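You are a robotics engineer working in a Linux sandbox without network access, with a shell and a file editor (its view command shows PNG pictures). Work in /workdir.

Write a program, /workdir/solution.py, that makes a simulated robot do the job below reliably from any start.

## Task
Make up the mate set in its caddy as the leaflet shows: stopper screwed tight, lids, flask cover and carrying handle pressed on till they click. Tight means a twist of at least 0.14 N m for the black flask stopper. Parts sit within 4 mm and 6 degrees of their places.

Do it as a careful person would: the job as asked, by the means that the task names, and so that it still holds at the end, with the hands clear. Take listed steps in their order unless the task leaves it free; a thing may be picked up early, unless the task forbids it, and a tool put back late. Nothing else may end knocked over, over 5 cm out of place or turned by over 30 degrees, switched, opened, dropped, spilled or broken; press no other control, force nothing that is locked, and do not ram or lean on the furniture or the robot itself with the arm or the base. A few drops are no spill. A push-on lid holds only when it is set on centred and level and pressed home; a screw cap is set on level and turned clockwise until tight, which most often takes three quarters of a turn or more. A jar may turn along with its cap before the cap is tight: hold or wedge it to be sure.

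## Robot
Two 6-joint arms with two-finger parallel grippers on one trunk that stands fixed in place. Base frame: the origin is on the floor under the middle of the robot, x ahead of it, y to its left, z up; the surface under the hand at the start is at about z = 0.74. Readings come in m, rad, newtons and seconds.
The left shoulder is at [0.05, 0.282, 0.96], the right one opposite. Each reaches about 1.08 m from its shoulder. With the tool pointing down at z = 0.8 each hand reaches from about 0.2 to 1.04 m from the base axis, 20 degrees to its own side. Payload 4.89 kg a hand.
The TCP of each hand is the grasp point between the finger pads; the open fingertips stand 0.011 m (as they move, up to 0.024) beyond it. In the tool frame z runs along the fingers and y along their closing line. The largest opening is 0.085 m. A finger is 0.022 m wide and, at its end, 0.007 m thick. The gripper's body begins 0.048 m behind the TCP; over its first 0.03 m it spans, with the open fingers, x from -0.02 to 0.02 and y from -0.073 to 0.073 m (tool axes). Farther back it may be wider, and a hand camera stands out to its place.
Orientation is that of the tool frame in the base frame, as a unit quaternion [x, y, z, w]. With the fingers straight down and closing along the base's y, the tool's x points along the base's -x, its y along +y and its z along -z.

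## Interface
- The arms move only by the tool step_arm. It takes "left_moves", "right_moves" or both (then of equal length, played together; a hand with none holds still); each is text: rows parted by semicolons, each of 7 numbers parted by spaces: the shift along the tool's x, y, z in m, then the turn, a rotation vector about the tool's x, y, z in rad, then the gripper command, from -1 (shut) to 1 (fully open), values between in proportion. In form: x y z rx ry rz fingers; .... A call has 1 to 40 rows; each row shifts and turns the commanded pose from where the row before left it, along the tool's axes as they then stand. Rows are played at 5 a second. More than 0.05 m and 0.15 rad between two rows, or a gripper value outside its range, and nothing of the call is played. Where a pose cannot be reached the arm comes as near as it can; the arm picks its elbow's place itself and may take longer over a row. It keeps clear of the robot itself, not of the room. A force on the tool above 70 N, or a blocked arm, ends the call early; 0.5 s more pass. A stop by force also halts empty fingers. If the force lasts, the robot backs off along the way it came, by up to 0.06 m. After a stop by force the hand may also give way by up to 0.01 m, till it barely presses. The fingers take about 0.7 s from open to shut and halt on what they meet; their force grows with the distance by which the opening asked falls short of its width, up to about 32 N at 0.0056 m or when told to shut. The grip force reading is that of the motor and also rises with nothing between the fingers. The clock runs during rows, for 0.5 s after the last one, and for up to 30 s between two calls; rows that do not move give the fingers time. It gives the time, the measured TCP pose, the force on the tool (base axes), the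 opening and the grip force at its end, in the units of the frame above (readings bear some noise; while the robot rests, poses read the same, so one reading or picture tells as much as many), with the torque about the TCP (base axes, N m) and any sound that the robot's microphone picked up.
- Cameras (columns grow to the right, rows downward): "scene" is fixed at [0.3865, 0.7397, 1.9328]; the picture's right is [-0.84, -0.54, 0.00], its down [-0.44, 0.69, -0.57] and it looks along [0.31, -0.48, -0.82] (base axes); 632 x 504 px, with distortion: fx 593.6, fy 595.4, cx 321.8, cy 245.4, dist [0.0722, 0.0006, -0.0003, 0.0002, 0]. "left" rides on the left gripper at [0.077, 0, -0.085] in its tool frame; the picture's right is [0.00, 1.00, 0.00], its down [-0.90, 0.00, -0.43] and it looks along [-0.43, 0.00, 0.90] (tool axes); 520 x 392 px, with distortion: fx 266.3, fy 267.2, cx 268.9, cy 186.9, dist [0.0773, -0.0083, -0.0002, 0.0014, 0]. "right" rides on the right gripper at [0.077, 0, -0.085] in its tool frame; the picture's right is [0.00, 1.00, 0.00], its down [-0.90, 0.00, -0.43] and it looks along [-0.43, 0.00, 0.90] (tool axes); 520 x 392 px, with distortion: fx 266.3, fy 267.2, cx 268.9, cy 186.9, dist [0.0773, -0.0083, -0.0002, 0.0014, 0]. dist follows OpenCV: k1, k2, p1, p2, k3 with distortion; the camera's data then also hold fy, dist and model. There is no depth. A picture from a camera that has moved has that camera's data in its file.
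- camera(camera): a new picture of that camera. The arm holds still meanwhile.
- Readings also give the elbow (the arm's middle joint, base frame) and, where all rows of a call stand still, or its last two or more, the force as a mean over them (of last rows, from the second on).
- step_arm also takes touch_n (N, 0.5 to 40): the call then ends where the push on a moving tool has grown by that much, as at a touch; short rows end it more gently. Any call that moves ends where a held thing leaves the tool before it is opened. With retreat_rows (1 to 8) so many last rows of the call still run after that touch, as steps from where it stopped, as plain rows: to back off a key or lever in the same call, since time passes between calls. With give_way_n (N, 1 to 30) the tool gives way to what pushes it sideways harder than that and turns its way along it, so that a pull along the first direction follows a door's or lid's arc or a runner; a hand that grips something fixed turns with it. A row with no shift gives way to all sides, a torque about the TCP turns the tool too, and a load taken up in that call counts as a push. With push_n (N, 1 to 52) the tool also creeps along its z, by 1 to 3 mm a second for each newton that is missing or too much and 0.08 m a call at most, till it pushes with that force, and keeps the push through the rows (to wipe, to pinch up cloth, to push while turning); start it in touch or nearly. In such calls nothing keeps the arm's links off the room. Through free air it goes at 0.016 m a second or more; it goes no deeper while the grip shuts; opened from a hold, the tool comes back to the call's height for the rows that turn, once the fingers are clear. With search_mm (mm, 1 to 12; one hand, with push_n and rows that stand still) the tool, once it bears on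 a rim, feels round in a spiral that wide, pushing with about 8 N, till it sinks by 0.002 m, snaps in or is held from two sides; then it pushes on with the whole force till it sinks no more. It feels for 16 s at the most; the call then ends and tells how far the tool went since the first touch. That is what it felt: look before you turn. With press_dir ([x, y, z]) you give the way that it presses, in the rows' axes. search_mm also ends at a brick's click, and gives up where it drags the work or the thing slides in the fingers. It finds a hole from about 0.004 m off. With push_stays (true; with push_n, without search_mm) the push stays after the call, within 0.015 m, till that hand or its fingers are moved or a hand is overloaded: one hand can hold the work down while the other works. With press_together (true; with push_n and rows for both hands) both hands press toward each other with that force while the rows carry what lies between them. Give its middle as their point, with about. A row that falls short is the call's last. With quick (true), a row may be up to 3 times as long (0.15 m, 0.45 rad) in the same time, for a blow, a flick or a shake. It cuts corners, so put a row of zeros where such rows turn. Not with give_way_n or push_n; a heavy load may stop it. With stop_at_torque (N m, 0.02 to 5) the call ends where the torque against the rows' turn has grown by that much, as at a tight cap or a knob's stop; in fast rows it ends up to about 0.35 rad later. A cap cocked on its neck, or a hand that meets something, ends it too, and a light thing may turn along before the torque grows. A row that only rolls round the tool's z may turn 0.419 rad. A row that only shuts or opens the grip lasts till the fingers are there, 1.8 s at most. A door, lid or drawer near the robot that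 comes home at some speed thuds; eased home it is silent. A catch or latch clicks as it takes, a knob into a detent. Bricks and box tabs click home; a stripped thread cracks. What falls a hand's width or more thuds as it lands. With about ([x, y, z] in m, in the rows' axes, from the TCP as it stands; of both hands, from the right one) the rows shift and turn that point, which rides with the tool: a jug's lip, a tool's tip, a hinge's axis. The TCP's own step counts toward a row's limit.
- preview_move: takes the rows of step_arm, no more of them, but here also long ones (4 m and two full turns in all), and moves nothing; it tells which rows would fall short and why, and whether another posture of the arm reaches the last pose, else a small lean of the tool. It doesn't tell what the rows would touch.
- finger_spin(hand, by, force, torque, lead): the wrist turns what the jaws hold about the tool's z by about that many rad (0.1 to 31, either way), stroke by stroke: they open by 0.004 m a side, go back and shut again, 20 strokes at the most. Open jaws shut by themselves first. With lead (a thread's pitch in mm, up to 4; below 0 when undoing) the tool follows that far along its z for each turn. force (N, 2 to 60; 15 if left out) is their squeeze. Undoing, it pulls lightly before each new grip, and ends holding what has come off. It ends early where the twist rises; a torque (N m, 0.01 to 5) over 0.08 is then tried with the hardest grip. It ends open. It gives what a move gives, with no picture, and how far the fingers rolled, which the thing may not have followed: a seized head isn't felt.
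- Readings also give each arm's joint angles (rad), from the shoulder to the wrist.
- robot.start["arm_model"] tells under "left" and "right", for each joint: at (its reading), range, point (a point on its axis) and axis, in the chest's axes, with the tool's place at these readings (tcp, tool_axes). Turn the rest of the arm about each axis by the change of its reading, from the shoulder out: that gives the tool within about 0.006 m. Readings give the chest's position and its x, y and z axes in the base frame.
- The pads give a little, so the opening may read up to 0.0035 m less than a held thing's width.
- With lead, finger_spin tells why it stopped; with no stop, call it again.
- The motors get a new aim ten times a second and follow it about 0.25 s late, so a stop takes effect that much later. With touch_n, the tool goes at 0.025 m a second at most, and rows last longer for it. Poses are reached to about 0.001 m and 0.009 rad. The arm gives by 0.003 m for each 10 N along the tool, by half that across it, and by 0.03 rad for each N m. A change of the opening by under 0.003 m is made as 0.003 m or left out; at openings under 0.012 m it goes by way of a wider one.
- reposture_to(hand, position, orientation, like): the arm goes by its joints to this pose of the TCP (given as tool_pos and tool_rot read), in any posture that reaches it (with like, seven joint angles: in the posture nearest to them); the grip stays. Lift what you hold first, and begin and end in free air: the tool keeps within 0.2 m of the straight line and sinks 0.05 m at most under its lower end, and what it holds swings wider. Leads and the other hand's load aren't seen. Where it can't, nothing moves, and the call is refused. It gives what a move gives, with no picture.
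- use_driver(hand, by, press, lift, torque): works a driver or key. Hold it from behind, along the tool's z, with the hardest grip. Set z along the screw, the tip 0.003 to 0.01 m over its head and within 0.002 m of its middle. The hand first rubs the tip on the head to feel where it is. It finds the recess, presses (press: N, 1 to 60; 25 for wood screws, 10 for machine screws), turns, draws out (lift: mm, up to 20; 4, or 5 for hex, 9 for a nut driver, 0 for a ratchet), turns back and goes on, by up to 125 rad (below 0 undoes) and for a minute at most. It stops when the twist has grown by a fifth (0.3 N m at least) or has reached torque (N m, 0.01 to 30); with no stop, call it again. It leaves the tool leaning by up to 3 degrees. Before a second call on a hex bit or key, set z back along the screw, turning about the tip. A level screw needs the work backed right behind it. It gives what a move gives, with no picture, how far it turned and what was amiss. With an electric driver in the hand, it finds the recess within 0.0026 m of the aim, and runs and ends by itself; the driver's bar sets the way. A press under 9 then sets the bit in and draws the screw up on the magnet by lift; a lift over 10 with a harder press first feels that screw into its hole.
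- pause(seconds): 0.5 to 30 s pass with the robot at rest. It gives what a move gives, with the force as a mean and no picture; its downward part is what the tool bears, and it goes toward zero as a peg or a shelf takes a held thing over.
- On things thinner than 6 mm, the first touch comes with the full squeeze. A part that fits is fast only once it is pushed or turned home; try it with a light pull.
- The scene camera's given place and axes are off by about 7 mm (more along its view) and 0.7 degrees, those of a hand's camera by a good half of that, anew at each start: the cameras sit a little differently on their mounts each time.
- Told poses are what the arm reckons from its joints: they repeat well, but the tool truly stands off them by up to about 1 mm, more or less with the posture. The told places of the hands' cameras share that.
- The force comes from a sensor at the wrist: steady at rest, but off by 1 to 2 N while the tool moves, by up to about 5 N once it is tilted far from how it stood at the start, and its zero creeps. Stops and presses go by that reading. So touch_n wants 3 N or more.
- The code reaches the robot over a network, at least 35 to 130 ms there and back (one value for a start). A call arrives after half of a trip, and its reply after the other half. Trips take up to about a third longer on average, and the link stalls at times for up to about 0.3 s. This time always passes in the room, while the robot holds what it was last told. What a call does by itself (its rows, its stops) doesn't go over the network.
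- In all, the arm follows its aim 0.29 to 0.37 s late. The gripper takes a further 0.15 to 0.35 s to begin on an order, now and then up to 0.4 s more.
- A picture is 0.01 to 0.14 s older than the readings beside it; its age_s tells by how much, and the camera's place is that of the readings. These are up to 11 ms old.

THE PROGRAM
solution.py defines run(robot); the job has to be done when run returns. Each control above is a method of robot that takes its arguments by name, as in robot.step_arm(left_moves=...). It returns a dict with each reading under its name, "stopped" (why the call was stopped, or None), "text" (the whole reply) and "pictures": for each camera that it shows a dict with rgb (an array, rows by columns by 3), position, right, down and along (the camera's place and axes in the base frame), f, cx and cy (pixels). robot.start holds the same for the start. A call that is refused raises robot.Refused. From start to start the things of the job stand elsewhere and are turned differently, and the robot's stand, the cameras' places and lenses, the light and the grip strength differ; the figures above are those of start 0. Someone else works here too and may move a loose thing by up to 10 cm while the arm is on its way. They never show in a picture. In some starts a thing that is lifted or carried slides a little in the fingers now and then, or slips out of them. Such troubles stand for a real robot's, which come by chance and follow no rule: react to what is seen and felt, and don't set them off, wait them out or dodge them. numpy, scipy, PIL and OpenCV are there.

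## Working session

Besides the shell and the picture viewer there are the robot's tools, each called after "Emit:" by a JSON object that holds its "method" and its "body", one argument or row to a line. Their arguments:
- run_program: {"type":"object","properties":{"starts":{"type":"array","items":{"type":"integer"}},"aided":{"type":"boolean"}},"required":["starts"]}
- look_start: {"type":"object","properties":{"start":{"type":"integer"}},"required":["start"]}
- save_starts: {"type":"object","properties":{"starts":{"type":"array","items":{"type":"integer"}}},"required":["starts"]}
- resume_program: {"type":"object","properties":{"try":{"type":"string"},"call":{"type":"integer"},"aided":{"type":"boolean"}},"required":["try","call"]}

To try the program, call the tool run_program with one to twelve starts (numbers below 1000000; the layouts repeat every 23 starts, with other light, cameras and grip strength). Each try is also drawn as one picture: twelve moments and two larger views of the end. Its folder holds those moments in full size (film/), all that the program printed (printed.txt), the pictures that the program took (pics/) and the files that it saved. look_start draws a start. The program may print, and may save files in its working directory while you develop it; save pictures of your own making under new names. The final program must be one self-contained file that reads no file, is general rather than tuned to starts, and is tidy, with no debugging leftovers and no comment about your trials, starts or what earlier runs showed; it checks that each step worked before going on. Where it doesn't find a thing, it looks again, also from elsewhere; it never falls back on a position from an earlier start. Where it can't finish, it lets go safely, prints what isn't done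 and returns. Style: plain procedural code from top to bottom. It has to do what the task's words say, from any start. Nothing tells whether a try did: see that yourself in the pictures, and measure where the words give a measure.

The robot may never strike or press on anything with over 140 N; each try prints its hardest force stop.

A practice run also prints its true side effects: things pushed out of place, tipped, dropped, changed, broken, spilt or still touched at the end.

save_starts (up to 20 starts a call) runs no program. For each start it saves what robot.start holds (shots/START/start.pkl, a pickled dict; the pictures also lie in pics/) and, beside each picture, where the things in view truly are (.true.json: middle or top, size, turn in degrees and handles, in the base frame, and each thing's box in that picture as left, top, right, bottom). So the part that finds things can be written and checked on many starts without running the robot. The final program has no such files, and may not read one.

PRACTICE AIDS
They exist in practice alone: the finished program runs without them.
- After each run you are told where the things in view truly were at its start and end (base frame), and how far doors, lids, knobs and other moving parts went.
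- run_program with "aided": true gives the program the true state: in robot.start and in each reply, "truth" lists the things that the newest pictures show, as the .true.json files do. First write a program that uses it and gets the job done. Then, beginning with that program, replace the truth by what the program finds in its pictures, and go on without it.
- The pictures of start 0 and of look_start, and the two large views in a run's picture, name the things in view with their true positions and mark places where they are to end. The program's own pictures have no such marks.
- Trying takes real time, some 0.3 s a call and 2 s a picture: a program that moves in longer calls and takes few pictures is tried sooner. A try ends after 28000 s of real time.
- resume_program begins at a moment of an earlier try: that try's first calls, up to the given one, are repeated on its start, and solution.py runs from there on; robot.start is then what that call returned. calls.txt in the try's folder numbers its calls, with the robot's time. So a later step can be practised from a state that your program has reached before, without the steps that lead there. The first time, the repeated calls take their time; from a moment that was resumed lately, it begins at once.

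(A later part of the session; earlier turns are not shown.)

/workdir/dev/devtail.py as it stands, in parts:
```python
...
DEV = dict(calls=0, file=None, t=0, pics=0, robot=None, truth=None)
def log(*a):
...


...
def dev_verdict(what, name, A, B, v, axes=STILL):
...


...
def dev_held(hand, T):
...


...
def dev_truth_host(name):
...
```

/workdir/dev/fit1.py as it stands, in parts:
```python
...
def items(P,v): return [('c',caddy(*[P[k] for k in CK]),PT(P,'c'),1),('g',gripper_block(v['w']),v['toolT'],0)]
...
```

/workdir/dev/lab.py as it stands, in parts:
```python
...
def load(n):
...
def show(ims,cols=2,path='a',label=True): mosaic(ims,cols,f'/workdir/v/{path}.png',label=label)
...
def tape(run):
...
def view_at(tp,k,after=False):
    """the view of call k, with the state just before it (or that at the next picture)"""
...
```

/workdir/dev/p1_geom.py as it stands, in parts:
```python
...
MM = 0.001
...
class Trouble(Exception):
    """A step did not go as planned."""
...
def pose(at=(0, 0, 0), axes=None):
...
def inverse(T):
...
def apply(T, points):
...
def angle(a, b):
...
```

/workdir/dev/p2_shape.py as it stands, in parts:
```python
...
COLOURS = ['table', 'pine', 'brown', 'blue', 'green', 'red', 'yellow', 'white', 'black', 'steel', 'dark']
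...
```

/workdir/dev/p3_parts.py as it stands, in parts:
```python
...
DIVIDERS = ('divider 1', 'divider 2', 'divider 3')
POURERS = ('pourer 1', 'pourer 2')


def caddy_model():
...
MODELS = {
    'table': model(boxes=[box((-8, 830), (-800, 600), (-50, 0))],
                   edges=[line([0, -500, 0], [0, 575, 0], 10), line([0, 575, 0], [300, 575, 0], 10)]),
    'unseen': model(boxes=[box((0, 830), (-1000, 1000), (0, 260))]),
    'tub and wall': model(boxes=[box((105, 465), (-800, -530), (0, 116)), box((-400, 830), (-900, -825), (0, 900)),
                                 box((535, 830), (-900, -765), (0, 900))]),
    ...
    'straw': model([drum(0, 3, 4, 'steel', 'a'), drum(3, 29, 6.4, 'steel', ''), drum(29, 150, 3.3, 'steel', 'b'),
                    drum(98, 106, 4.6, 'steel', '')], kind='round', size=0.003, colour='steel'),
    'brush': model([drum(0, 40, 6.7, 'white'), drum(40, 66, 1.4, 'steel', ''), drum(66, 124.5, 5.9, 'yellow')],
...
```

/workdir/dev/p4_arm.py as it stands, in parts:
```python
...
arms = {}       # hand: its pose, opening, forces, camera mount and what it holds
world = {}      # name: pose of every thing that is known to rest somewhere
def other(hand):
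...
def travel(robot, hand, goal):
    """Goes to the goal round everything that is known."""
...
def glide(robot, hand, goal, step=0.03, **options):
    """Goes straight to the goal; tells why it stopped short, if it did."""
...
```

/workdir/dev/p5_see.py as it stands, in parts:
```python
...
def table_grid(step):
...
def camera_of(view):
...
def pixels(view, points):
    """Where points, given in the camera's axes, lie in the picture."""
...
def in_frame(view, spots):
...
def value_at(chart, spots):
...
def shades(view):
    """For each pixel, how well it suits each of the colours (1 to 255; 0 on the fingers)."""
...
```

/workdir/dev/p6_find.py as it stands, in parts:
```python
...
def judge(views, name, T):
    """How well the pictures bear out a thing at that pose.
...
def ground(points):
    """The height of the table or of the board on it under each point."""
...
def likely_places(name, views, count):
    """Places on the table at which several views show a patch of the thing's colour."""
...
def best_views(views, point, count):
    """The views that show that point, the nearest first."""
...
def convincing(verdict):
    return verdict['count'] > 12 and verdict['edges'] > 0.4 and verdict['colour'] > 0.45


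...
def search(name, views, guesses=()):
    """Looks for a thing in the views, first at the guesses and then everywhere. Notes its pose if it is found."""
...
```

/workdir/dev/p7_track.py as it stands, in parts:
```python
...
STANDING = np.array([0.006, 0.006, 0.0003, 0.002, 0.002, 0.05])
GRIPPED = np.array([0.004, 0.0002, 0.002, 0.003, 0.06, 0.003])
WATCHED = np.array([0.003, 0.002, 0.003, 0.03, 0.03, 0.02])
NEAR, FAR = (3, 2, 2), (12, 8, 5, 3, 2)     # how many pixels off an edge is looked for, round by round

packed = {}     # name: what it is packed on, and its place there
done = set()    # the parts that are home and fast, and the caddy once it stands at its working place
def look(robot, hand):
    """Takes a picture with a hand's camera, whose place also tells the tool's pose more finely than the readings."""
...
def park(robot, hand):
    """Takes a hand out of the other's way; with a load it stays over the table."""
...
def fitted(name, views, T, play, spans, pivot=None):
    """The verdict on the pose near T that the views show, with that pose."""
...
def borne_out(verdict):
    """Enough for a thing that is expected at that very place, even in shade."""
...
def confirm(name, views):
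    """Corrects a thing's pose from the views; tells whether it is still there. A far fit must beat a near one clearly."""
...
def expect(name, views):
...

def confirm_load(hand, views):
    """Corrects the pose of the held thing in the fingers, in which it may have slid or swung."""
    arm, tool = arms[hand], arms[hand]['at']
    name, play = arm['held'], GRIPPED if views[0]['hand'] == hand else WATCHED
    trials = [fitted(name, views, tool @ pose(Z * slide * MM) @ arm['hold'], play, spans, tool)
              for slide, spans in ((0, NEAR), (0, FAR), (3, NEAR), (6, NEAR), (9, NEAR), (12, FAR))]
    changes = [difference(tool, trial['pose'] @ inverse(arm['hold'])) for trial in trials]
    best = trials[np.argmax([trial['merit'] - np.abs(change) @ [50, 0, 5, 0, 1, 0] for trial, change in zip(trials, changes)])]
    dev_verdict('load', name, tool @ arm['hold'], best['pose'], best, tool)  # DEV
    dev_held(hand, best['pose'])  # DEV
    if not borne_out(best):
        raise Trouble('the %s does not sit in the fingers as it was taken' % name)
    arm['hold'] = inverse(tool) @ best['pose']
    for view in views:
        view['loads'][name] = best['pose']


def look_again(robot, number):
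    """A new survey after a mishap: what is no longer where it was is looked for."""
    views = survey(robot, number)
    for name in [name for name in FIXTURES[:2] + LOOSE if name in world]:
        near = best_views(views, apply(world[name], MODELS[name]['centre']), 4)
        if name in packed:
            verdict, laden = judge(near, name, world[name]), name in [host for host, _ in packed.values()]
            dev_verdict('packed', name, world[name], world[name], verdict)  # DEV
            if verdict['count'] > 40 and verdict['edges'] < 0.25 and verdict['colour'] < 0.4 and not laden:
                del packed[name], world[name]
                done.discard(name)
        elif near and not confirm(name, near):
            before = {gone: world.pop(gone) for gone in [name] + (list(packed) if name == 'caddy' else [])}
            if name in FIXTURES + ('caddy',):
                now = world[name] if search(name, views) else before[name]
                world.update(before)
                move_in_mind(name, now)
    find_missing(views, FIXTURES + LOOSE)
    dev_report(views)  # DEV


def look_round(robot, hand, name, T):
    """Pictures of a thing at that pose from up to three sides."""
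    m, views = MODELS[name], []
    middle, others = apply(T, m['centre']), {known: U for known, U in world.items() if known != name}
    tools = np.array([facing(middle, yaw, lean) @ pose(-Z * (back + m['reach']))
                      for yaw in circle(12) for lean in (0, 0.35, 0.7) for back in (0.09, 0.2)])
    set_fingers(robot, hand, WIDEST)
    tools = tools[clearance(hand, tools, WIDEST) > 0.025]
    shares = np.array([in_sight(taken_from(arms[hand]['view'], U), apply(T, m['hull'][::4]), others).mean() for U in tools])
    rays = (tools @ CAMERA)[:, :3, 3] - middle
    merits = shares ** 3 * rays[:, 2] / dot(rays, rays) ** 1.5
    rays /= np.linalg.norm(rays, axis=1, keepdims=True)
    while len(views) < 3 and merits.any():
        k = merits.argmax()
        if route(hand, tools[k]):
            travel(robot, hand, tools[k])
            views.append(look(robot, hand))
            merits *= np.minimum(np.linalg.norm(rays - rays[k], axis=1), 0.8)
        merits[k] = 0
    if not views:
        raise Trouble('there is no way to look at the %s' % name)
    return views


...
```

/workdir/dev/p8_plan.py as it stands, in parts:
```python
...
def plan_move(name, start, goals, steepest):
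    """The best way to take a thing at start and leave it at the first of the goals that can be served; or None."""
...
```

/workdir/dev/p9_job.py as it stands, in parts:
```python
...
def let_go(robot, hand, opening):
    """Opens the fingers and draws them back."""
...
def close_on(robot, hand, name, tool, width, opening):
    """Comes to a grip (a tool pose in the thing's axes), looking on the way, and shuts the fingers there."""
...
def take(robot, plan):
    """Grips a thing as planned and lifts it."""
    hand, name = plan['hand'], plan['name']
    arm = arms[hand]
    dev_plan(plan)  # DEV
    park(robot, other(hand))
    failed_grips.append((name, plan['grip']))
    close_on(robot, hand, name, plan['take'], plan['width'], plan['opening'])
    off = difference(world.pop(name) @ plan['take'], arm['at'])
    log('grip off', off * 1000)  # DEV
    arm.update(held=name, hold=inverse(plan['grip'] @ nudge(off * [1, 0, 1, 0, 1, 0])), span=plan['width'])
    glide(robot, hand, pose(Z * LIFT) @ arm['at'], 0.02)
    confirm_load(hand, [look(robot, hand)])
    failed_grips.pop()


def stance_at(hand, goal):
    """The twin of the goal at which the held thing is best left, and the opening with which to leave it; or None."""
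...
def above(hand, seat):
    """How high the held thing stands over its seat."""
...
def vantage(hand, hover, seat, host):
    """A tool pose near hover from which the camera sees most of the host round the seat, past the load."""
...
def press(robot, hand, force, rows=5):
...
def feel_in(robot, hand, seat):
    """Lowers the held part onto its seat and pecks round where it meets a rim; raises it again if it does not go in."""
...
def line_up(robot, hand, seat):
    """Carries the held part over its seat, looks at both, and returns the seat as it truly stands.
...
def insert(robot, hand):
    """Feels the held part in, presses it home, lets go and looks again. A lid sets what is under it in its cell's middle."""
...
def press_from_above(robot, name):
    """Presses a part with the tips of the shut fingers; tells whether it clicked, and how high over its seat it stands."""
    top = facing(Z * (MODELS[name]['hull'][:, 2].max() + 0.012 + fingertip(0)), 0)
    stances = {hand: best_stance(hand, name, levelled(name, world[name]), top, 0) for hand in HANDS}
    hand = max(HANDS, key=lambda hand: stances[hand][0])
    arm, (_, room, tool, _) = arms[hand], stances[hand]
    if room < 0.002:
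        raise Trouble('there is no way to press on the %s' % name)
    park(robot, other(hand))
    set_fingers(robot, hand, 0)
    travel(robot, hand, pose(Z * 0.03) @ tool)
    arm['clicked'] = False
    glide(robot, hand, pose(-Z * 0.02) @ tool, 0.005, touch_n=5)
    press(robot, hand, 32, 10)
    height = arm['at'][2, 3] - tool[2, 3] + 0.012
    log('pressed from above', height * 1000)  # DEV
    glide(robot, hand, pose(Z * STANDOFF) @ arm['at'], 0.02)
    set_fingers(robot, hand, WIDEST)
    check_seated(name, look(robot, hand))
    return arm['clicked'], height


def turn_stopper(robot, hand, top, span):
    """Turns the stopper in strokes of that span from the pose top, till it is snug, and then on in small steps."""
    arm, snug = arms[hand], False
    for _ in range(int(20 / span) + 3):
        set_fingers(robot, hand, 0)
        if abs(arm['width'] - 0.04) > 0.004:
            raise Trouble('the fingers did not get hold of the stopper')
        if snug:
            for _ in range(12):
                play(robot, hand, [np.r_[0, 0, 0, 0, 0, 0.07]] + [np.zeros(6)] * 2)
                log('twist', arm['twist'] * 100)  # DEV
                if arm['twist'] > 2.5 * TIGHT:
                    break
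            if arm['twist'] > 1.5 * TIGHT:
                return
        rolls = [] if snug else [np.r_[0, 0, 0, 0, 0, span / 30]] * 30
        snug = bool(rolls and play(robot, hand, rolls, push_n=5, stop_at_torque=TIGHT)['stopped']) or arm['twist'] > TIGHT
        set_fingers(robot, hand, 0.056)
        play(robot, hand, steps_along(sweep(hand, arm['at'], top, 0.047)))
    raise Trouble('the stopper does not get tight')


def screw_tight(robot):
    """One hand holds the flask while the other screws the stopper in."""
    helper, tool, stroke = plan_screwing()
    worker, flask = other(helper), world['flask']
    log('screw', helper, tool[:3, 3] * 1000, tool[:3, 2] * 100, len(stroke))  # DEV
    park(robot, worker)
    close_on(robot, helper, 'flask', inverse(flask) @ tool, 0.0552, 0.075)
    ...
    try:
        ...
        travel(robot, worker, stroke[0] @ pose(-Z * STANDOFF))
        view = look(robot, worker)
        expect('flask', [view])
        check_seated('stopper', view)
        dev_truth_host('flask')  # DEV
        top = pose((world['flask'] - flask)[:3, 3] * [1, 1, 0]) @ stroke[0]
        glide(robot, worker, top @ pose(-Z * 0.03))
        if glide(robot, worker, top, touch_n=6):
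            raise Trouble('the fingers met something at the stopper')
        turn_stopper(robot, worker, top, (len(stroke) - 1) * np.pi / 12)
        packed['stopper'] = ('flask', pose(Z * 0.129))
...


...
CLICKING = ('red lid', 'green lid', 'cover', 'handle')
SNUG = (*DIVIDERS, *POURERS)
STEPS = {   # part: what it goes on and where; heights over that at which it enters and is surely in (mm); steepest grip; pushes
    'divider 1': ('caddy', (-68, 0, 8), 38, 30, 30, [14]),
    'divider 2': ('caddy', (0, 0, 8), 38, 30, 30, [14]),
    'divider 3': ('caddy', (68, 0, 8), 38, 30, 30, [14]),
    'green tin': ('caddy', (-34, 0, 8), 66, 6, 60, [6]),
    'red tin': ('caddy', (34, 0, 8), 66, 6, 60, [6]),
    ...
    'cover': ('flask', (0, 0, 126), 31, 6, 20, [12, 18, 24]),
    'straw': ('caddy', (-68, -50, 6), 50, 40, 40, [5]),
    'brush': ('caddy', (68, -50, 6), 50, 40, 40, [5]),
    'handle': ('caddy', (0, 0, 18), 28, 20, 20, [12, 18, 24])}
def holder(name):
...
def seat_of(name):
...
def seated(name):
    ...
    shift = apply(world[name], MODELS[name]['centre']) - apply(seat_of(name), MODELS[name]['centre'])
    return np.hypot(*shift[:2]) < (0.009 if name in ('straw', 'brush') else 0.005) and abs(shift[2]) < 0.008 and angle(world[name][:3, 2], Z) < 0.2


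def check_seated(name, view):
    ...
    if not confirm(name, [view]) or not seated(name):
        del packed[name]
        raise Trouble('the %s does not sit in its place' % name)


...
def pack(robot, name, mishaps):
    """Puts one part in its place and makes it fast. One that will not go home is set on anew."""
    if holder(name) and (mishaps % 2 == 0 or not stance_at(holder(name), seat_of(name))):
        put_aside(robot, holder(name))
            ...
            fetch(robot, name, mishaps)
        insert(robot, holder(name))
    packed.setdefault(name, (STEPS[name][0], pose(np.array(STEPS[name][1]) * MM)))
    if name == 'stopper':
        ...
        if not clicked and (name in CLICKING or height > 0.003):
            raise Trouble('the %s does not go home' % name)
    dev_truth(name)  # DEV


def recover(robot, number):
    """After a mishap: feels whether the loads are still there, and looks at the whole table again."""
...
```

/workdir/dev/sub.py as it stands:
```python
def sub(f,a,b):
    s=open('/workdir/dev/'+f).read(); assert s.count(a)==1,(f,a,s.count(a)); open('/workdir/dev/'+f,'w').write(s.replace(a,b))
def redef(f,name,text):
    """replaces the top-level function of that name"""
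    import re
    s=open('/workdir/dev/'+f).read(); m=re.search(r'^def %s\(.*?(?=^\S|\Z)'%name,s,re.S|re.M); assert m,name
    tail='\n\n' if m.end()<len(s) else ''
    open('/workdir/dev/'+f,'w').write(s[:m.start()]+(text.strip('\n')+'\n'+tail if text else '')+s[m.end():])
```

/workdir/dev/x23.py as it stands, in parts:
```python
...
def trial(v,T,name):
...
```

```bash
cd /workdir/dev; export OMP_NUM_THREADS=1 OPENBLAS_NUM_THREADS=1; sed -n '1100,$p' ../runs/022_start23/log.txt | grep "straw" | cut -c1-130; cat > /tmp/t3.py <<'E'
exec(open('/workdir/dev/lab.py').read())
tp=tape('022_start23'); ks=[k for k in tp if tp[k][1]=='camera' and 831<k<859]; ims=[]
V=[view_at(tp,k) for k in ks]
t=tp[ks[3]][3]['truth']; t=t['things'] if isinstance(t,dict) else t; print([x for x in t if 'straw' in x['name']])
p=np.array([0.86,0.031,0.745]); near=best_views(V,p,6)
for v in near:
    s=pixels(v,apply(inverse(camera_of(v)),p)); c=[max(s[0]-80,0),max(s[1]-80,0),s[0]+80,s[1]+80]
    im=cv2.resize(np.clip(v['image'],0,255).astype(np.uint8),None,fx=3,fy=3,interpolation=cv2.INTER_CUBIC)
    ims.append(im[int(c[1]*3):int(c[3]*3),int(c[0]*3):int(c[2]*3)])
show(ims,3)
E
python /tmp/t3.py
```

```text
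straw MISSING
==== straw call 831 t 1786
TROUBLE the straw is not to be seen
  straw [852.7 482.3 749.6] y177 T87 n246 e46 w10 c55
==== straw call 859 t 1864
TROUBLE the straw is not where it should be
  straw [846.9 482.3 750.8] y177 T87 n257 e46 w10 c56
==== straw call 894 t 1962
TROUBLE the straw is not where it should be
straw MISSING
==== straw call 931 t 2050
TROUBLE the straw is not to be seen
[{'name': 'steel mate straw', 'centre': [0.86, 0.031, 0.746], 'size': [0.014, 0.014, 0.15], 'yaw': 0.0, 'tilt': 91, 'foot_top_z': [0.734, 0.757]}, {'name': 'straw brush', 'centre': [0.93, 0.435, 0.814], 'size': [0.014, 0.014, 0.125], 'yaw': -90.0, 'tilt': 0, 'foot_top_z': [0.751, 0.876]}]
```

View /workdir/v/a.png

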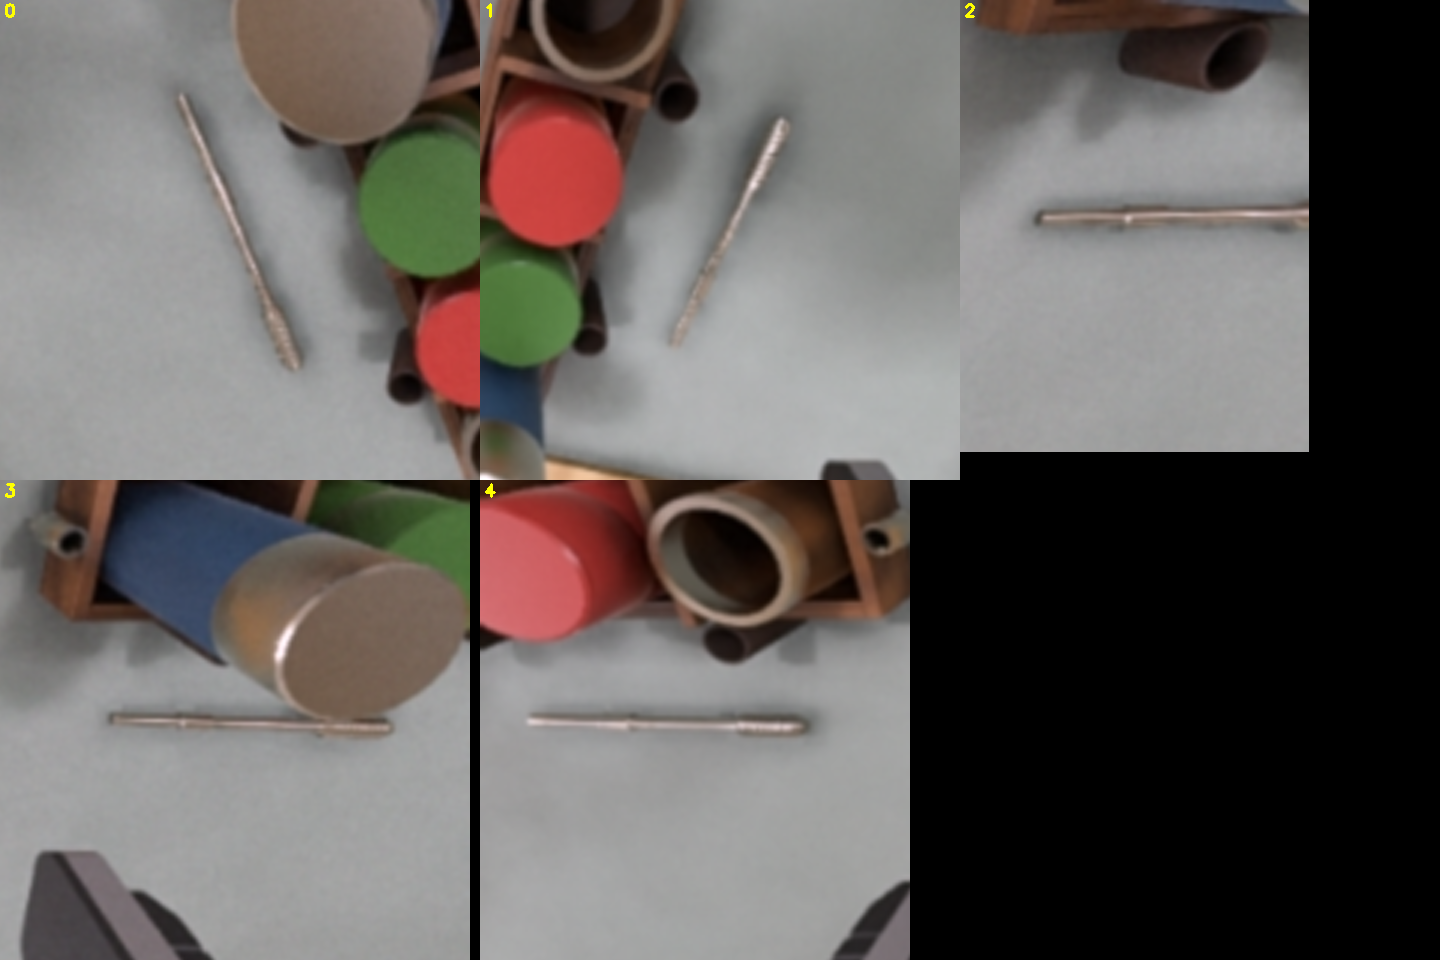

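```bash
cd /workdir/dev; export OMP_NUM_THREADS=1 OPENBLAS_NUM_THREADS=1; cat > /tmp/t4.py <<'E'
exec(open('/workdir/dev/lab.py').read())
tp=tape('022_start23'); ks=[k for k in tp if tp[k][1]=='camera' and 831<k<859]
V=[view_at(tp,k) for k in ks]; world.pop('straw',None)
print([ (p*1000).round() for p in likely_places('straw',V,10)])
step=0.002; xs=np.arange(0.61,1.17,step); ys=np.arange(-0.62,0.8,step)
places=table_grid(step); places[:,2]=ground(places)+0.004
t0=time.time()
A=[];B=[]
for v in V:
    s=pixels(v,apply(inverse(camera_of(v)),places)); seen=in_frame(v,s)&(value_at(shades(v)[...,0],s)>0)
    sh=value_at(shades(v),s)/255
    A.append(np.where(seen,sh[:,COLOURS.index('steel')],np.nan)); B.append(np.where(seen,1-sh[:,0]-sh[:,1],np.nan))
print(time.time()-t0)
import warnings; warnings.simplefilter('ignore')
ims=[]
for M in (np.nanmean(A,0),np.nanmedian(B,0)):
    M=np.nan_to_num(M).reshape(len(ys),len(xs)).T[::-1,::-1]; ims.append(cv2.resize(np.dstack([np.clip(M*255,0,255).astype(np.uint8)]*3),None,fx=2,fy=2))
show(ims,1)
E
python /tmp/t4.py
```

```text
[array([ 991., -342.,  747.]), array([ 991., -230.,  748.]), array([874., 478., 753.]), array([704., 462., 753.]), array([787., 478., 753.]), array([ 675., -348.,  750.]), array([ 970., -153.,  745.]), array([ 684., -172.,  749.]), array([ 835., -146.,  743.]), array([ 904., -146.,  743.])]
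0.27971363067626953
```

View /workdir/v/a.png

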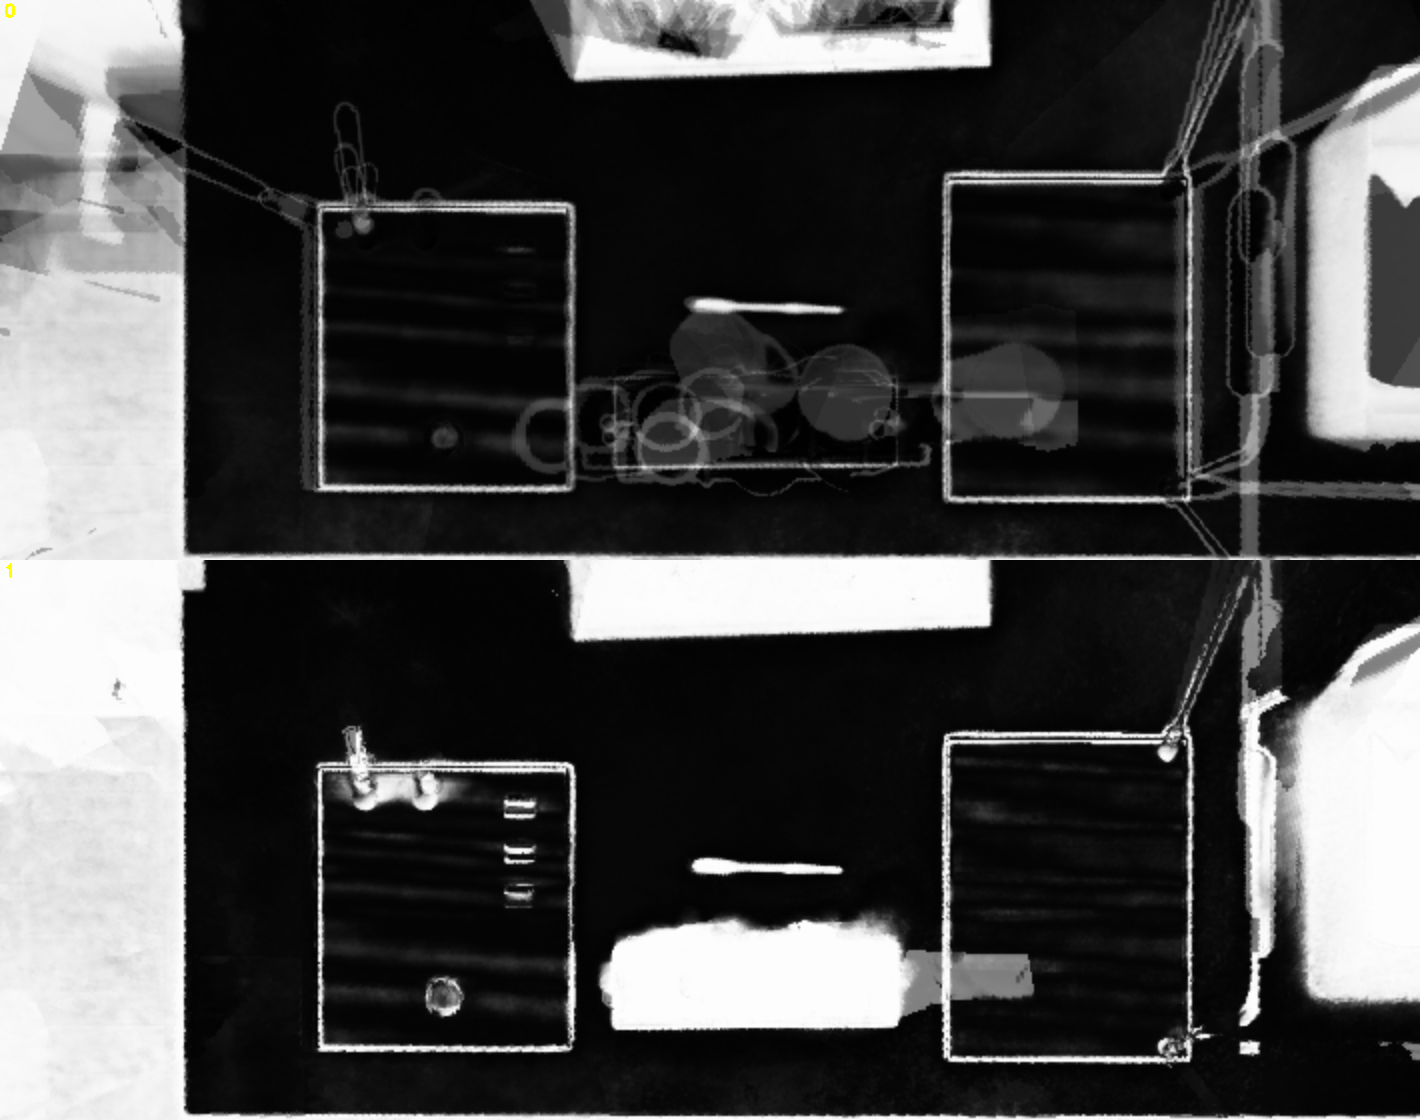

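```bash
cd /workdir/dev; export OMP_NUM_THREADS=1 OPENBLAS_NUM_THREADS=1; cat > /tmp/t5.py <<'E'
exec(open('/workdir/dev/lab.py').read())
for run,a,b in (('022_start23',831,859),('022_start23',801,831),('022_start45',590,700)):
    tp=tape(run); ks=[k for k in tp if tp[k][1]=='camera' and a<k<b][-14:]
    V=[view_at(tp,k) for k in ks]; world.pop('straw',None); packed.pop('straw',None)
    for size in (0.004,0.005,0.006):
        MODELS['straw']['size']=size; world.pop('straw',None)
        print(run,len(V),size,[ (p*1000).round() for p in likely_places('straw',V,5)])
        t0=time.time()
        if search('straw',V):
            c=apply(world['straw'],MODELS['straw']['centre']); v=judge(best_views(V,c,4),'straw',world['straw']); print('   found',c*1000,np.degrees(angle(world['straw'][:3,2],Z)),world['straw'][:3,2],{k:round(float(x),2) for k,x in v.items()},time.time()-t0)
E
python /tmp/t5.py; sed -n 1,75p p2_shape.py
```

```text
022_start23 11 0.004 [array([784., 478., 754.]), array([892., 478., 754.]), array([ 991., -254.,  749.]), array([956., 268., 748.]), array([ 976., -164.,  747.])]
   found [ 937.9 -145.8  751.4] 89.92984743530529 [-1.  0.  0.] {'count': 222.0, 'edges': 0.41, 'colour': 0.56, 'weakest': 0.13, 'evidence': 18.8} 3.260701894760132
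022_start23 11 0.005 [array([860.,  16., 745.]), array([884., 480., 753.]), array([746., 478., 755.]), array([ 983., -183.,  750.]), array([682., 412., 755.])]
   found [856.4  32.7 746.2] 90.83407838634322 [ 0.1 -1.  -0. ] {'count': 246.0, 'edges': 0.53, 'colour': 0.65, 'weakest': 0.49, 'evidence': 56.73} 3.2112627029418945
022_start23 11 0.006 [array([860.,   4., 746.]), array([864.,  97., 746.]), array([891., 480., 754.]), array([769., 478., 756.]), array([956., 267., 750.])]
   found [856.3  32.9 746. ] 90.83796313461734 [ 0. -1. -0.] {'count': 246.0, 'edges': 0.53, 'colour': 0.65, 'weakest': 0.49, 'evidence': 55.73} 2.8513267040252686
022_start23 12 0.004 [array([961., 311., 750.]), array([936., 234., 746.]), array([ 991., -248.,  749.]), array([ 983., -166.,  748.]), array([ 991., -341.,  749.])]
   found [899.3 225.4 749.8] 89.92708790313817 [-1.  0.  0.] {'count': 276.0, 'edges': 0.48, 'colour': 0.59, 'weakest': 0.13, 'evidence': 44.4} 3.025304079055786
022_start23 12 0.005 [array([862.,  35., 745.]), array([864.,  99., 745.]), array([961., 309., 750.]), array([934., 231., 747.]), array([ 986., -192.,  751.])]
   found [857.5  30.3 752.2] 85.42048825268988 [-0.  -1.   0.1] {'count': 232.0, 'edges': 0.53, 'colour': 0.74, 'weakest': 0.46, 'evidence': 64.96} 3.2005743980407715
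022_start23 12 0.006 [array([862.,  54., 746.]), array([859., -19., 746.]), array([958., 275., 750.]), array([701., 459., 751.]), array([ 984., -189.,  752.])]
   found [859.3  30.4 750.8] 88.21427160661514 [0. 1. 0.] {'count': 225.0, 'edges': 0.56, 'colour': 0.74, 'weakest': 0.46, 'evidence': 70.49} 3.140125036239624
022_start45 12 0.004 [array([993., -96., 745.]), array([868., 328., 744.]), array([ 994., -206.,  744.]), array([956., 361., 745.]), array([ 670., -231.,  754.])]
   found [873.3 325.6 750.8] 90.83926738874536 [ 1.  0. -0.] {'count': 255.0, 'edges': 0.56, 'colour': 0.59, 'weakest': 0.15, 'evidence': 61.94} 2.7002289295196533
022_start45 12 0.005 [array([805., 124., 745.]), array([ 832., -290.,  745.]), array([ 719., -289.,  746.]), array([847., 328., 745.]), array([953., 360., 749.])]
   found [880.3 325.6 749.4] 89.27637113649608 [-1. -0.  0.] {'count': 240.0, 'edges': 0.6, 'colour': 0.6, 'weakest': 0.18, 'evidence': 70.34} 2.567073345184326
022_start45 12 0.006 [array([ 832., -290.,  746.]), array([849., 577., 751.]), array([ 955., -285.,  746.]), array([803., 120., 746.]), array([847., 328., 746.])]
   found [880.3 325.6 749.4] 89.27637113649608 [-1. -0.  0.] {'count': 240.0, 'edges': 0.6, 'colour': 0.6, 'weakest': 0.18, 'evidence': 70.34} 2.7503786087036133


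# ---------------------------------------------------------------- models of the things (given in mm)

COLOURS = ['table', 'pine', 'brown', 'blue', 'green', 'red', 'yellow', 'white', 'black', 'steel', 'dark']


def rod(a, b, radius, colour='table', rims='', caps=''):
    """A cylinder from a to b. Of its ends ('a', 'b'), rims names those that show an edge and caps the closed ones."""
    return dict(a=np.array(a) * MM, b=np.array(b) * MM, radius=radius * MM, colour=colour, rims=rims, caps=caps)


def drum(low, high, radius, colour='table', rims='ab', caps='', x=0, y=0):
    return rod([x, y, low], [x, y, high], radius, colour, rims, caps)


def box(xs, ys, zs, colour='table'):
    low, high = np.sort(np.array([xs, ys, zs]) * MM, axis=1).T
    return dict(middle=(low + high) / 2, half=(high - low) / 2, colour=colour)


def spread(a, b, step):
    count = max(1, int(round(np.linalg.norm(b - a) / step)))
    return a + np.outer((np.arange(count) + 0.5) / count, b - a)


def line(a, b, step=4):
    points = spread(np.array(a) * MM, np.array(b) * MM, step * MM)
    return np.hstack([points, np.tile(unit(np.subtract(b, a)), (len(points), 1))])


def ring(middle, radius, axis=Z):
    turns = circle(int(np.clip(round(radius * 1.6), 12, 40)))
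    u, v = swing(Z, axis)[:3, :2].T
    out = np.outer(np.cos(turns), u) + np.outer(np.sin(turns), v)
    return np.hstack([(np.array(middle) + out * radius) * MM, np.cross(axis, out)])


def frame(xs, ys, z, step=4):
    corners = [[xs[0], ys[0], z], [xs[1], ys[0], z], [xs[1], ys[1], z], [xs[0], ys[1], z]]
    return np.vstack([line(corners[i - 1], corners[i], step) for i in range(4)])


def cage(xs, ys, zs, step=4):
    posts = [line([x, y, zs[0]], [x, y, zs[1]], step) for x in xs for y in ys]
    return np.vstack([frame(xs, ys, zs[0], step), frame(xs, ys, zs[1], step)] + posts)


def model(rods=(), boxes=(), edges=(), **more):
    """Puts solids and edges together. The skin is a set of points on the solids, each with a normal and a colour."""
    edges, patches = [np.zeros((0, 6))] + list(edges), [(np.zeros((0, 3)), Z, 'table')]
    for r in rods:
        axis, size = unit(r['b'] - r['a']), r['radius'] / MM
        edges += [ring(r[end] / MM, size, axis) for end in r['rims']]
        for k, middle in enumerate(spread(r['a'], r['b'], 9 * MM)):
            points = ring(middle / MM, size, axis)[k % 3::3, :3]
            patches.append((points, (points - middle) / r['radius'], r['colour']))
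        patches += [(ring(r[end] / MM, size * k, axis)[::2, :3], axis if end == 'b' else -axis, r['colour'])
                    for end in r['caps'] for k in (0.4, 0.8)]
    for b in boxes:
        ticks = [spread(-h * np.ones(1), h * np.ones(1), max(12 * MM, h / 6))[:, 0] for h in b['half']]
        for k, sign in np.ndindex(3, 2):
            face = [b['half'][k] * BOTH[sign] if i == k else ticks[i] for i in range(3)]
            points = b['middle'] + np.stack(np.meshgrid(*face), -1).reshape(-1, 3)
            patches.append((points, np.eye(3)[k] * BOTH[sign], b['colour']))
    m = dict(more, edges=np.vstack(edges), skin=np.vstack([points for points, _, _ in patches]))
    m['normals'] = np.vstack([normals + 0 * points for points, normals, _ in patches])
    m['colours'] = np.array([COLOURS.index(colour) for points, _, colour in patches for _ in points], int)
    m['start'] = np.array([r['a'] for r in rods]).reshape(-1, 3)
    m['axis'] = np.array([unit(r['b'] - r['a']) for r in rods]).reshape(-1, 3)
    m['length'] = np.array([np.linalg.norm(r['b'] - r['a']) for r in rods])
    m['radius'] = np.array([r['radius'] for r in rods])
    m['middles'] = np.array([b['middle'] for b in boxes]).reshape(-1, 3)
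    m['halves'] = np.array([b['half'] for b in boxes]).reshape(-1, 3)
    sides = [(k, c) for k, r in enumerate(rods) for c in spread(r['a'], r['b'], 4 * MM)]
```

```bash
cd /workdir/dev; cat > /tmp/e1.py <<'E'
exec(open('/workdir/dev/sub.py').read())
sub('p3_parts.py',"kind='round', size=0.003, colour='steel'","kind='round', size=0.005, colour='steel'")
sub('p6_find.py',"verdict['edges'] > 0.4 and verdict['colour'] > 0.45","verdict['edges'] > 0.4 and verdict['weakest'] > 0.23 and verdict['colour'] > 0.45")
sub('p7_track.py',"""GRIPPED = np.array([0.004, 0.0002, 0.002, 0.003, 0.06, 0.003])
WATCHED = np.array([0.003, 0.002, 0.003, 0.03, 0.03, 0.02])
NEAR, FAR = (3, 2, 2), (12, 8, 5, 3, 2)     # how many pixels off an edge is looked for, round by round
""","""FIRM = np.array([0.0004, 0.0002, 0.0004, 0.003, 0.004, 0.003])
SLID = np.array([0.0002, 0.0002, 0.002, 0.003, 0.003, 0.003])
SWUNG = np.array([0.004, 0.0002, 0.002, 0.003, 0.06, 0.003])
WATCHED = np.array([0.003, 0.002, 0.003, 0.04, 0.04, 0.02])
NEAR, FAR = (3, 2, 2), (12, 8, 5, 3, 2)     # how many pixels off an edge is looked for, round by round
OWN_LOOK = [   # what may have become of a load: its slide along the fingers (mm), its play, the spans, and a handicap
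    (0, FIRM, NEAR, 0), (2.5, SLID, NEAR, 0.14), (5, SLID, NEAR, 0.14), (8, SLID, NEAR, 0.14), (11, SLID, FAR, 0.16),
    (0, SWUNG, NEAR, 0.28), (0, SWUNG, FAR, 0.29), (6, SWUNG, FAR, 0.36)]
OTHERS_LOOK = [(0, WATCHED, NEAR, 0), (0, WATCHED, FAR, 0.03), (4, WATCHED, NEAR, 0.05), (8, WATCHED, FAR, 0.08)]
""")
redef('p7_track.py','confirm_load','''def confirm_load(hand, views):
    """Makes sure of the held thing, and corrects its pose in the fingers if it has slid or swung there."""
    arm, tool = arms[hand], arms[hand]['at']
    name, cases = arm['held'], OWN_LOOK if views[0]['hand'] == hand else OTHERS_LOOK
    trials = [fitted(name, views, tool @ pose(Z * slide * MM) @ arm['hold'], play, spans, tool) for slide, play, spans, _ in cases]
    k = np.argmax([trial['merit'] - case[3] for trial, case in zip(trials, cases)])
    dev_verdict('load%d' % k, name, tool @ arm['hold'], trials[k]['pose'], trials[k], tool)  # DEV
    if not borne_out(trials[k]):
        raise Trouble('the %s does not sit in the fingers as it was taken' % name)
    if cases[k][1] is not FIRM:
        arm['hold'] = inverse(tool) @ trials[k]['pose']
    dev_held(hand, tool @ arm['hold'])  # DEV
    for view in views:
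        view['loads'][name] = tool @ arm['hold']
''')
sub('p7_track.py',"""            if verdict['count'] > 40 and verdict['edges'] < 0.25 and verdict['colour'] < 0.4 and not laden:
""","""            gone = verdict['edges'] < 0.37 if name in SLENDER else verdict['edges'] < 0.25 and verdict['colour'] < 0.4
            if verdict['count'] > 40 and gone and not laden:
""")
sub('p7_track.py',"before = {gone: world.pop(gone) for gone in [name]","before = {part: world.pop(part) for part in [name]")
sub('p7_track.py',"for lean in (0, 0.35, 0.7) for back","for lean in (0, 0.35, 0.7, 1.05) for back")
sub('p3_parts.py',"POURERS = ('pourer 1', 'pourer 2')\n","POURERS = ('pourer 1', 'pourer 2')\nSLENDER = ('straw', 'brush')\n")
sub('p9_job.py',"(0.009 if name in ('straw', 'brush') else 0.005)","(0.009 if name in SLENDER else 0.0055)")
sub('p9_job.py',"(-68, -50, 6), 50, 40,","(-68, -50, 6), 50, 15,")
sub('p9_job.py',"(68, -50, 6), 50, 40,","(68, -50, 6), 50, 15,")
redef('p9_job.py','line_up','''def line_up(robot, hand, seat, watched):
    """Carries the held part over its seat, looks at both, and returns the seat as it truly stands.

    If watched, the other hand does the looking. It also does where the hand lies level and cannot see the foot of its load.
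    """
    arm, name = arms[hand], arms[hand]['held']
    host, entry = STEPS[name][0], STEPS[name][2] * MM
    local, hover = inverse(world[host]) @ seat, pose(Z * (entry + 0.02)) @ seat @ inverse(arm['hold'])
    watched = watched or angle(hover[:3, 2], -Z) > 1.2
    park(robot, other(hand))
    travel(robot, hand, hover if watched else vantage(hand, hover, seat, host))
    views = look_round(robot, other(hand), name, arm['at'] @ arm['hold']) if watched else [look(robot, hand)]
    confirm_load(hand, views)
    if host != 'caddy':
        confirm('caddy', views)
    expect(host, views)
    seat = world[host] @ local
    park(robot, other(hand))
    travel(robot, hand, pose(Z * (entry + 0.02)) @ seat @ inverse(arm['hold']))
    if not watched:
        glide(robot, hand, pose(Z * (entry + 0.012)) @ seat @ inverse(arm['hold']))
        confirm_load(hand, [look(robot, hand)])
    dev_truth_host(host)  # DEV
    return seat
''')
redef('p9_job.py','insert','''def insert(robot, hand, watched):
    """Feels the held part in, presses it home, lets go and looks again."""
    arm, name = arms[hand], arms[hand]['held']
    host, at, _, _, _, forces = STEPS[name]
    seat, opening = stance_at(hand, seat_of(name)) or (None, None)
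    if seat is None:
        raise Trouble('the %s cannot be put in as it is held' % name)
    seat = line_up(robot, hand, seat, watched)
    arm['clicked'] = False
    feel_in(robot, hand, seat)
    for force in forces:
        if not arm['clicked']:
            press(robot, hand, force)
            log('pressed', force, above(hand, seat) * 1000)  # DEV
    home = arm['clicked'] if name in CLICKING else name in SNUG and abs(above(hand, seat)) < 0.0022
    let_go(robot, hand, opening)
    world[name], packed[name] = seat, (host, pose(np.array(at) * MM))
    if name != 'stopper':
        check_seated(name, look(robot, hand))
    if home:
        done.add(name)


def true_up(robot, top, vessel):
    """Where a vessel stands off the middle of its cell, lifts it a little by its top part and sets it there."""
    for _ in range(2):
        shift = (seat_of(vessel) - world[top])[:3, 3] * [1, 1, 0]
        log('off centre', shift[:2] * 1000)  # DEV
        plan = np.linalg.norm(shift) > 0.0022 and plan_move(top, world[top], [world[top]], 30)
        if not plan:
            return
        hand = plan['hand']
        park(robot, other(hand))
        close_on(robot, hand, top, plan['take'], plan['width'], plan['opening'])
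        goal = pose(shift) @ world[top] @ plan['take']
        glide(robot, hand, pose(Z * 0.004) @ arms[hand]['at'], 0.002)
        glide(robot, hand, pose(Z * 0.004) @ goal, 0.002)
        glide(robot, hand, goal, 0.002, touch_n=6)
        let_go(robot, hand, plan['opening'])
        world[top] = pose(shift) @ world[top]
        check_seated(top, look(robot, hand))
''')
sub('p9_job.py',"""        if abs(arm['width'] - 0.04) > 0.004:
            raise""","""        if abs(arm['width'] - 0.04) > 0.004:
            del packed['stopper']
            raise""")
sub('p9_job.py',"""        view = look(robot, worker)
        expect('flask', [view])
        check_seated('stopper', view)
""","""        expect('flask', [look(robot, worker)])
""")
sub('p9_job.py',"""        if glide(robot, worker, top, touch_n=6):
            raise""","""        if glide(robot, worker, top, touch_n=6):
            del packed['stopper']
            raise""")
sub('p9_job.py',"""    if holder(name) and (mishaps % 2 == 0 or not stance_at""","""    if holder(name) and (mishaps % 2 == 0 and name not in SLENDER or not stance_at""")
sub('p9_job.py',"insert(robot, holder(name))\n","insert(robot, holder(name), mishaps % 2 == 1 or mishaps > 0 and name in SLENDER or DEV.get('watch'))\n")
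sub('p9_job.py',"""            raise Trouble('the %s does not go home' % name)
""","""            raise Trouble('the %s does not go home' % name)
    done.add(name)
    if name in TOPS:
        true_up(robot, name, TOPS[name])
""")
sub('p9_job.py',"SNUG = (*DIVIDERS, *POURERS)\n","SNUG = (*DIVIDERS, *POURERS)\nTOPS = {'mate': 'mate', 'red lid': 'red tin', 'green lid': 'green tin', 'cover': 'flask'}\n")
E
python /tmp/e1.py; grep -n "def pack" -A26 p9_job.py; grep -h "load flask" -B3 ../runs/022_start35/log.txt | head; grep -h -A14 "load flask" ../runs/022_start35/log.txt | grep "^#.*step" | head -3
```

```text
354:def pack(robot, name, mishaps):
355-    """Puts one part in its place and makes it fast. One that will not go home is set on anew."""
356-    if holder(name) and (mishaps % 2 == 0 and name not in SLENDER or not stance_at(holder(name), seat_of(name))):
357-        put_aside(robot, holder(name))
358-    if not packed and not holder(name):
359-        make_room(robot)
360-    if not seated(name) or name in packed and name != 'stopper' and mishaps in (2, 4):
361-        packed.pop(name, None)
362-        if not holder(name):
363-            fetch(robot, name, mishaps)
364-        insert(robot, holder(name), mishaps % 2 == 1 or mishaps > 0 and name in SLENDER or DEV.get('watch'))
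365-    packed.setdefault(name, (STEPS[name][0], pose(np.array(STEPS[name][1]) * MM)))
366-    if name == 'stopper':
367-        screw_tight(robot)
368-    elif name in CLICKING + SNUG and name not in done:
369-        clicked, height = press_from_above(robot, name)
370-        if not clicked and (name in CLICKING or height > 0.003):
371-            raise Trouble('the %s does not go home' % name)
372-    done.add(name)
373-    if name in TOPS:
374-        true_up(robot, name, TOPS[name])
375-    dev_truth(name)  # DEV
376-
377-
378-def recover(robot, number):
379-    """After a mishap: feels whether the loads are still there, and looks at the whole table again."""
380-    for hand in HANDS:
width 55.6 55.2
grip off [-0.3 -0.4  0.2  3.3  2.7  4.6]
#199 pic left
  load flask [ 0.5  0.1 -0.8] [-0.1 -0.4 -0. ] n141 e76 w71 c82
     held est-true [0.1 1.6 2.1] T1/0
#201 pic left
  load flask [-0.1  0.   0.3] [-0.   0.2 -0. ] n144 e76 w69 c83
     held est-true [0.9 0.7 2.1] T0/0
  near caddy [ 0.8 -0.4  0.1] [-0.  0.  0.] n247 e69 w67 c85
#204 pic left
#206 t483 step l {'touch_n': 5} F [ 0.3 -0.2  0. ] M [ 4. -2.  2.] w55.6 stop 26: touch
#207 t485 step l {'push_n': 6} F [-0.4  0.3  3.7] M [4. 6. 1.] w55.6 
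```

```bash
cd /workdir/dev; cat > /tmp/e2.py <<'E'
exec(open('/workdir/dev/sub.py').read())
sub('p9_job.py'," or DEV.get('watch'))",")")
sub('p9_job.py',"""    watched = watched or angle(hover[:3, 2], -Z) > 1.2
""","""    watched = watched or angle(hover[:3, 2], -Z) > 1.2
    watched = watched or DEV.get('watch')  # DEV
""")
sub('p9_job.py',"""    home = arm['clicked'] if name in CLICKING else name in SNUG and abs(above(hand, seat)) < 0.0022
    let_go""","""    if arm['clicked'] if name in CLICKING else name in SNUG and abs(above(hand, seat)) < 0.0022:
        done.add(name)
    let_go""")
sub('p9_job.py',"""        check_seated(name, look(robot, hand))
    if home:
        done.add(name)
""","""        check_seated(name, look(robot, hand))
""")
sub('p9_job.py','''shut fingers; tells whether it clicked, and how high over its seat it stands."""''','''shut fingers, till it clicks or is level with its seat."""''')
sub('p9_job.py',"""    log('pressed from above', height * 1000)  # DEV
""","""    log('pressed from above', height * 1000)  # DEV
    if arm['clicked'] or name in SNUG and height < 0.003:
        done.add(name)
""")
sub('p9_job.py',"""    return arm['clicked'], height
""","""    if name not in done:
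        raise Trouble('the %s does not go home' % name)
""")
sub('p9_job.py',"""        clicked, height = press_from_above(robot, name)
        if not clicked and (name in CLICKING or height > 0.003):
            raise Trouble('the %s does not go home' % name)
""","""        press_from_above(robot, name)
""")
sub('p9_job.py',"""        del packed[name]
        raise Trouble('the %s does not sit in its place' % name)""","""        if name not in done:
            del packed[name]
        raise Trouble('the %s does not sit in its place' % name)""")
E
python /tmp/e2.py; python build.py dev; cat build.py
```

```text
2113 lines
# build.py dev [resume_state [entry_file]] | final
import sys,glob,re
src=''.join(open(f).read() for f in sorted(glob.glob('/workdir/dev/p[0-9]*_*.py')))
if sys.argv[1]=='final':
    src=''.join(l for l in src.splitlines(True) if not l.rstrip().endswith('# DEV'))
else:
    src+=open('/workdir/dev/devtail.py').read()+'\nRESUME = %r\nENTRY = finish\n'%(sys.argv[2] if len(sys.argv)>2 else None)
    if len(sys.argv)>3: src+=open(sys.argv[3]).read()
compile(src,'solution.py','exec')
open('/workdir/solution.py','w').write(src); print(len(src.splitlines()),'lines')
```

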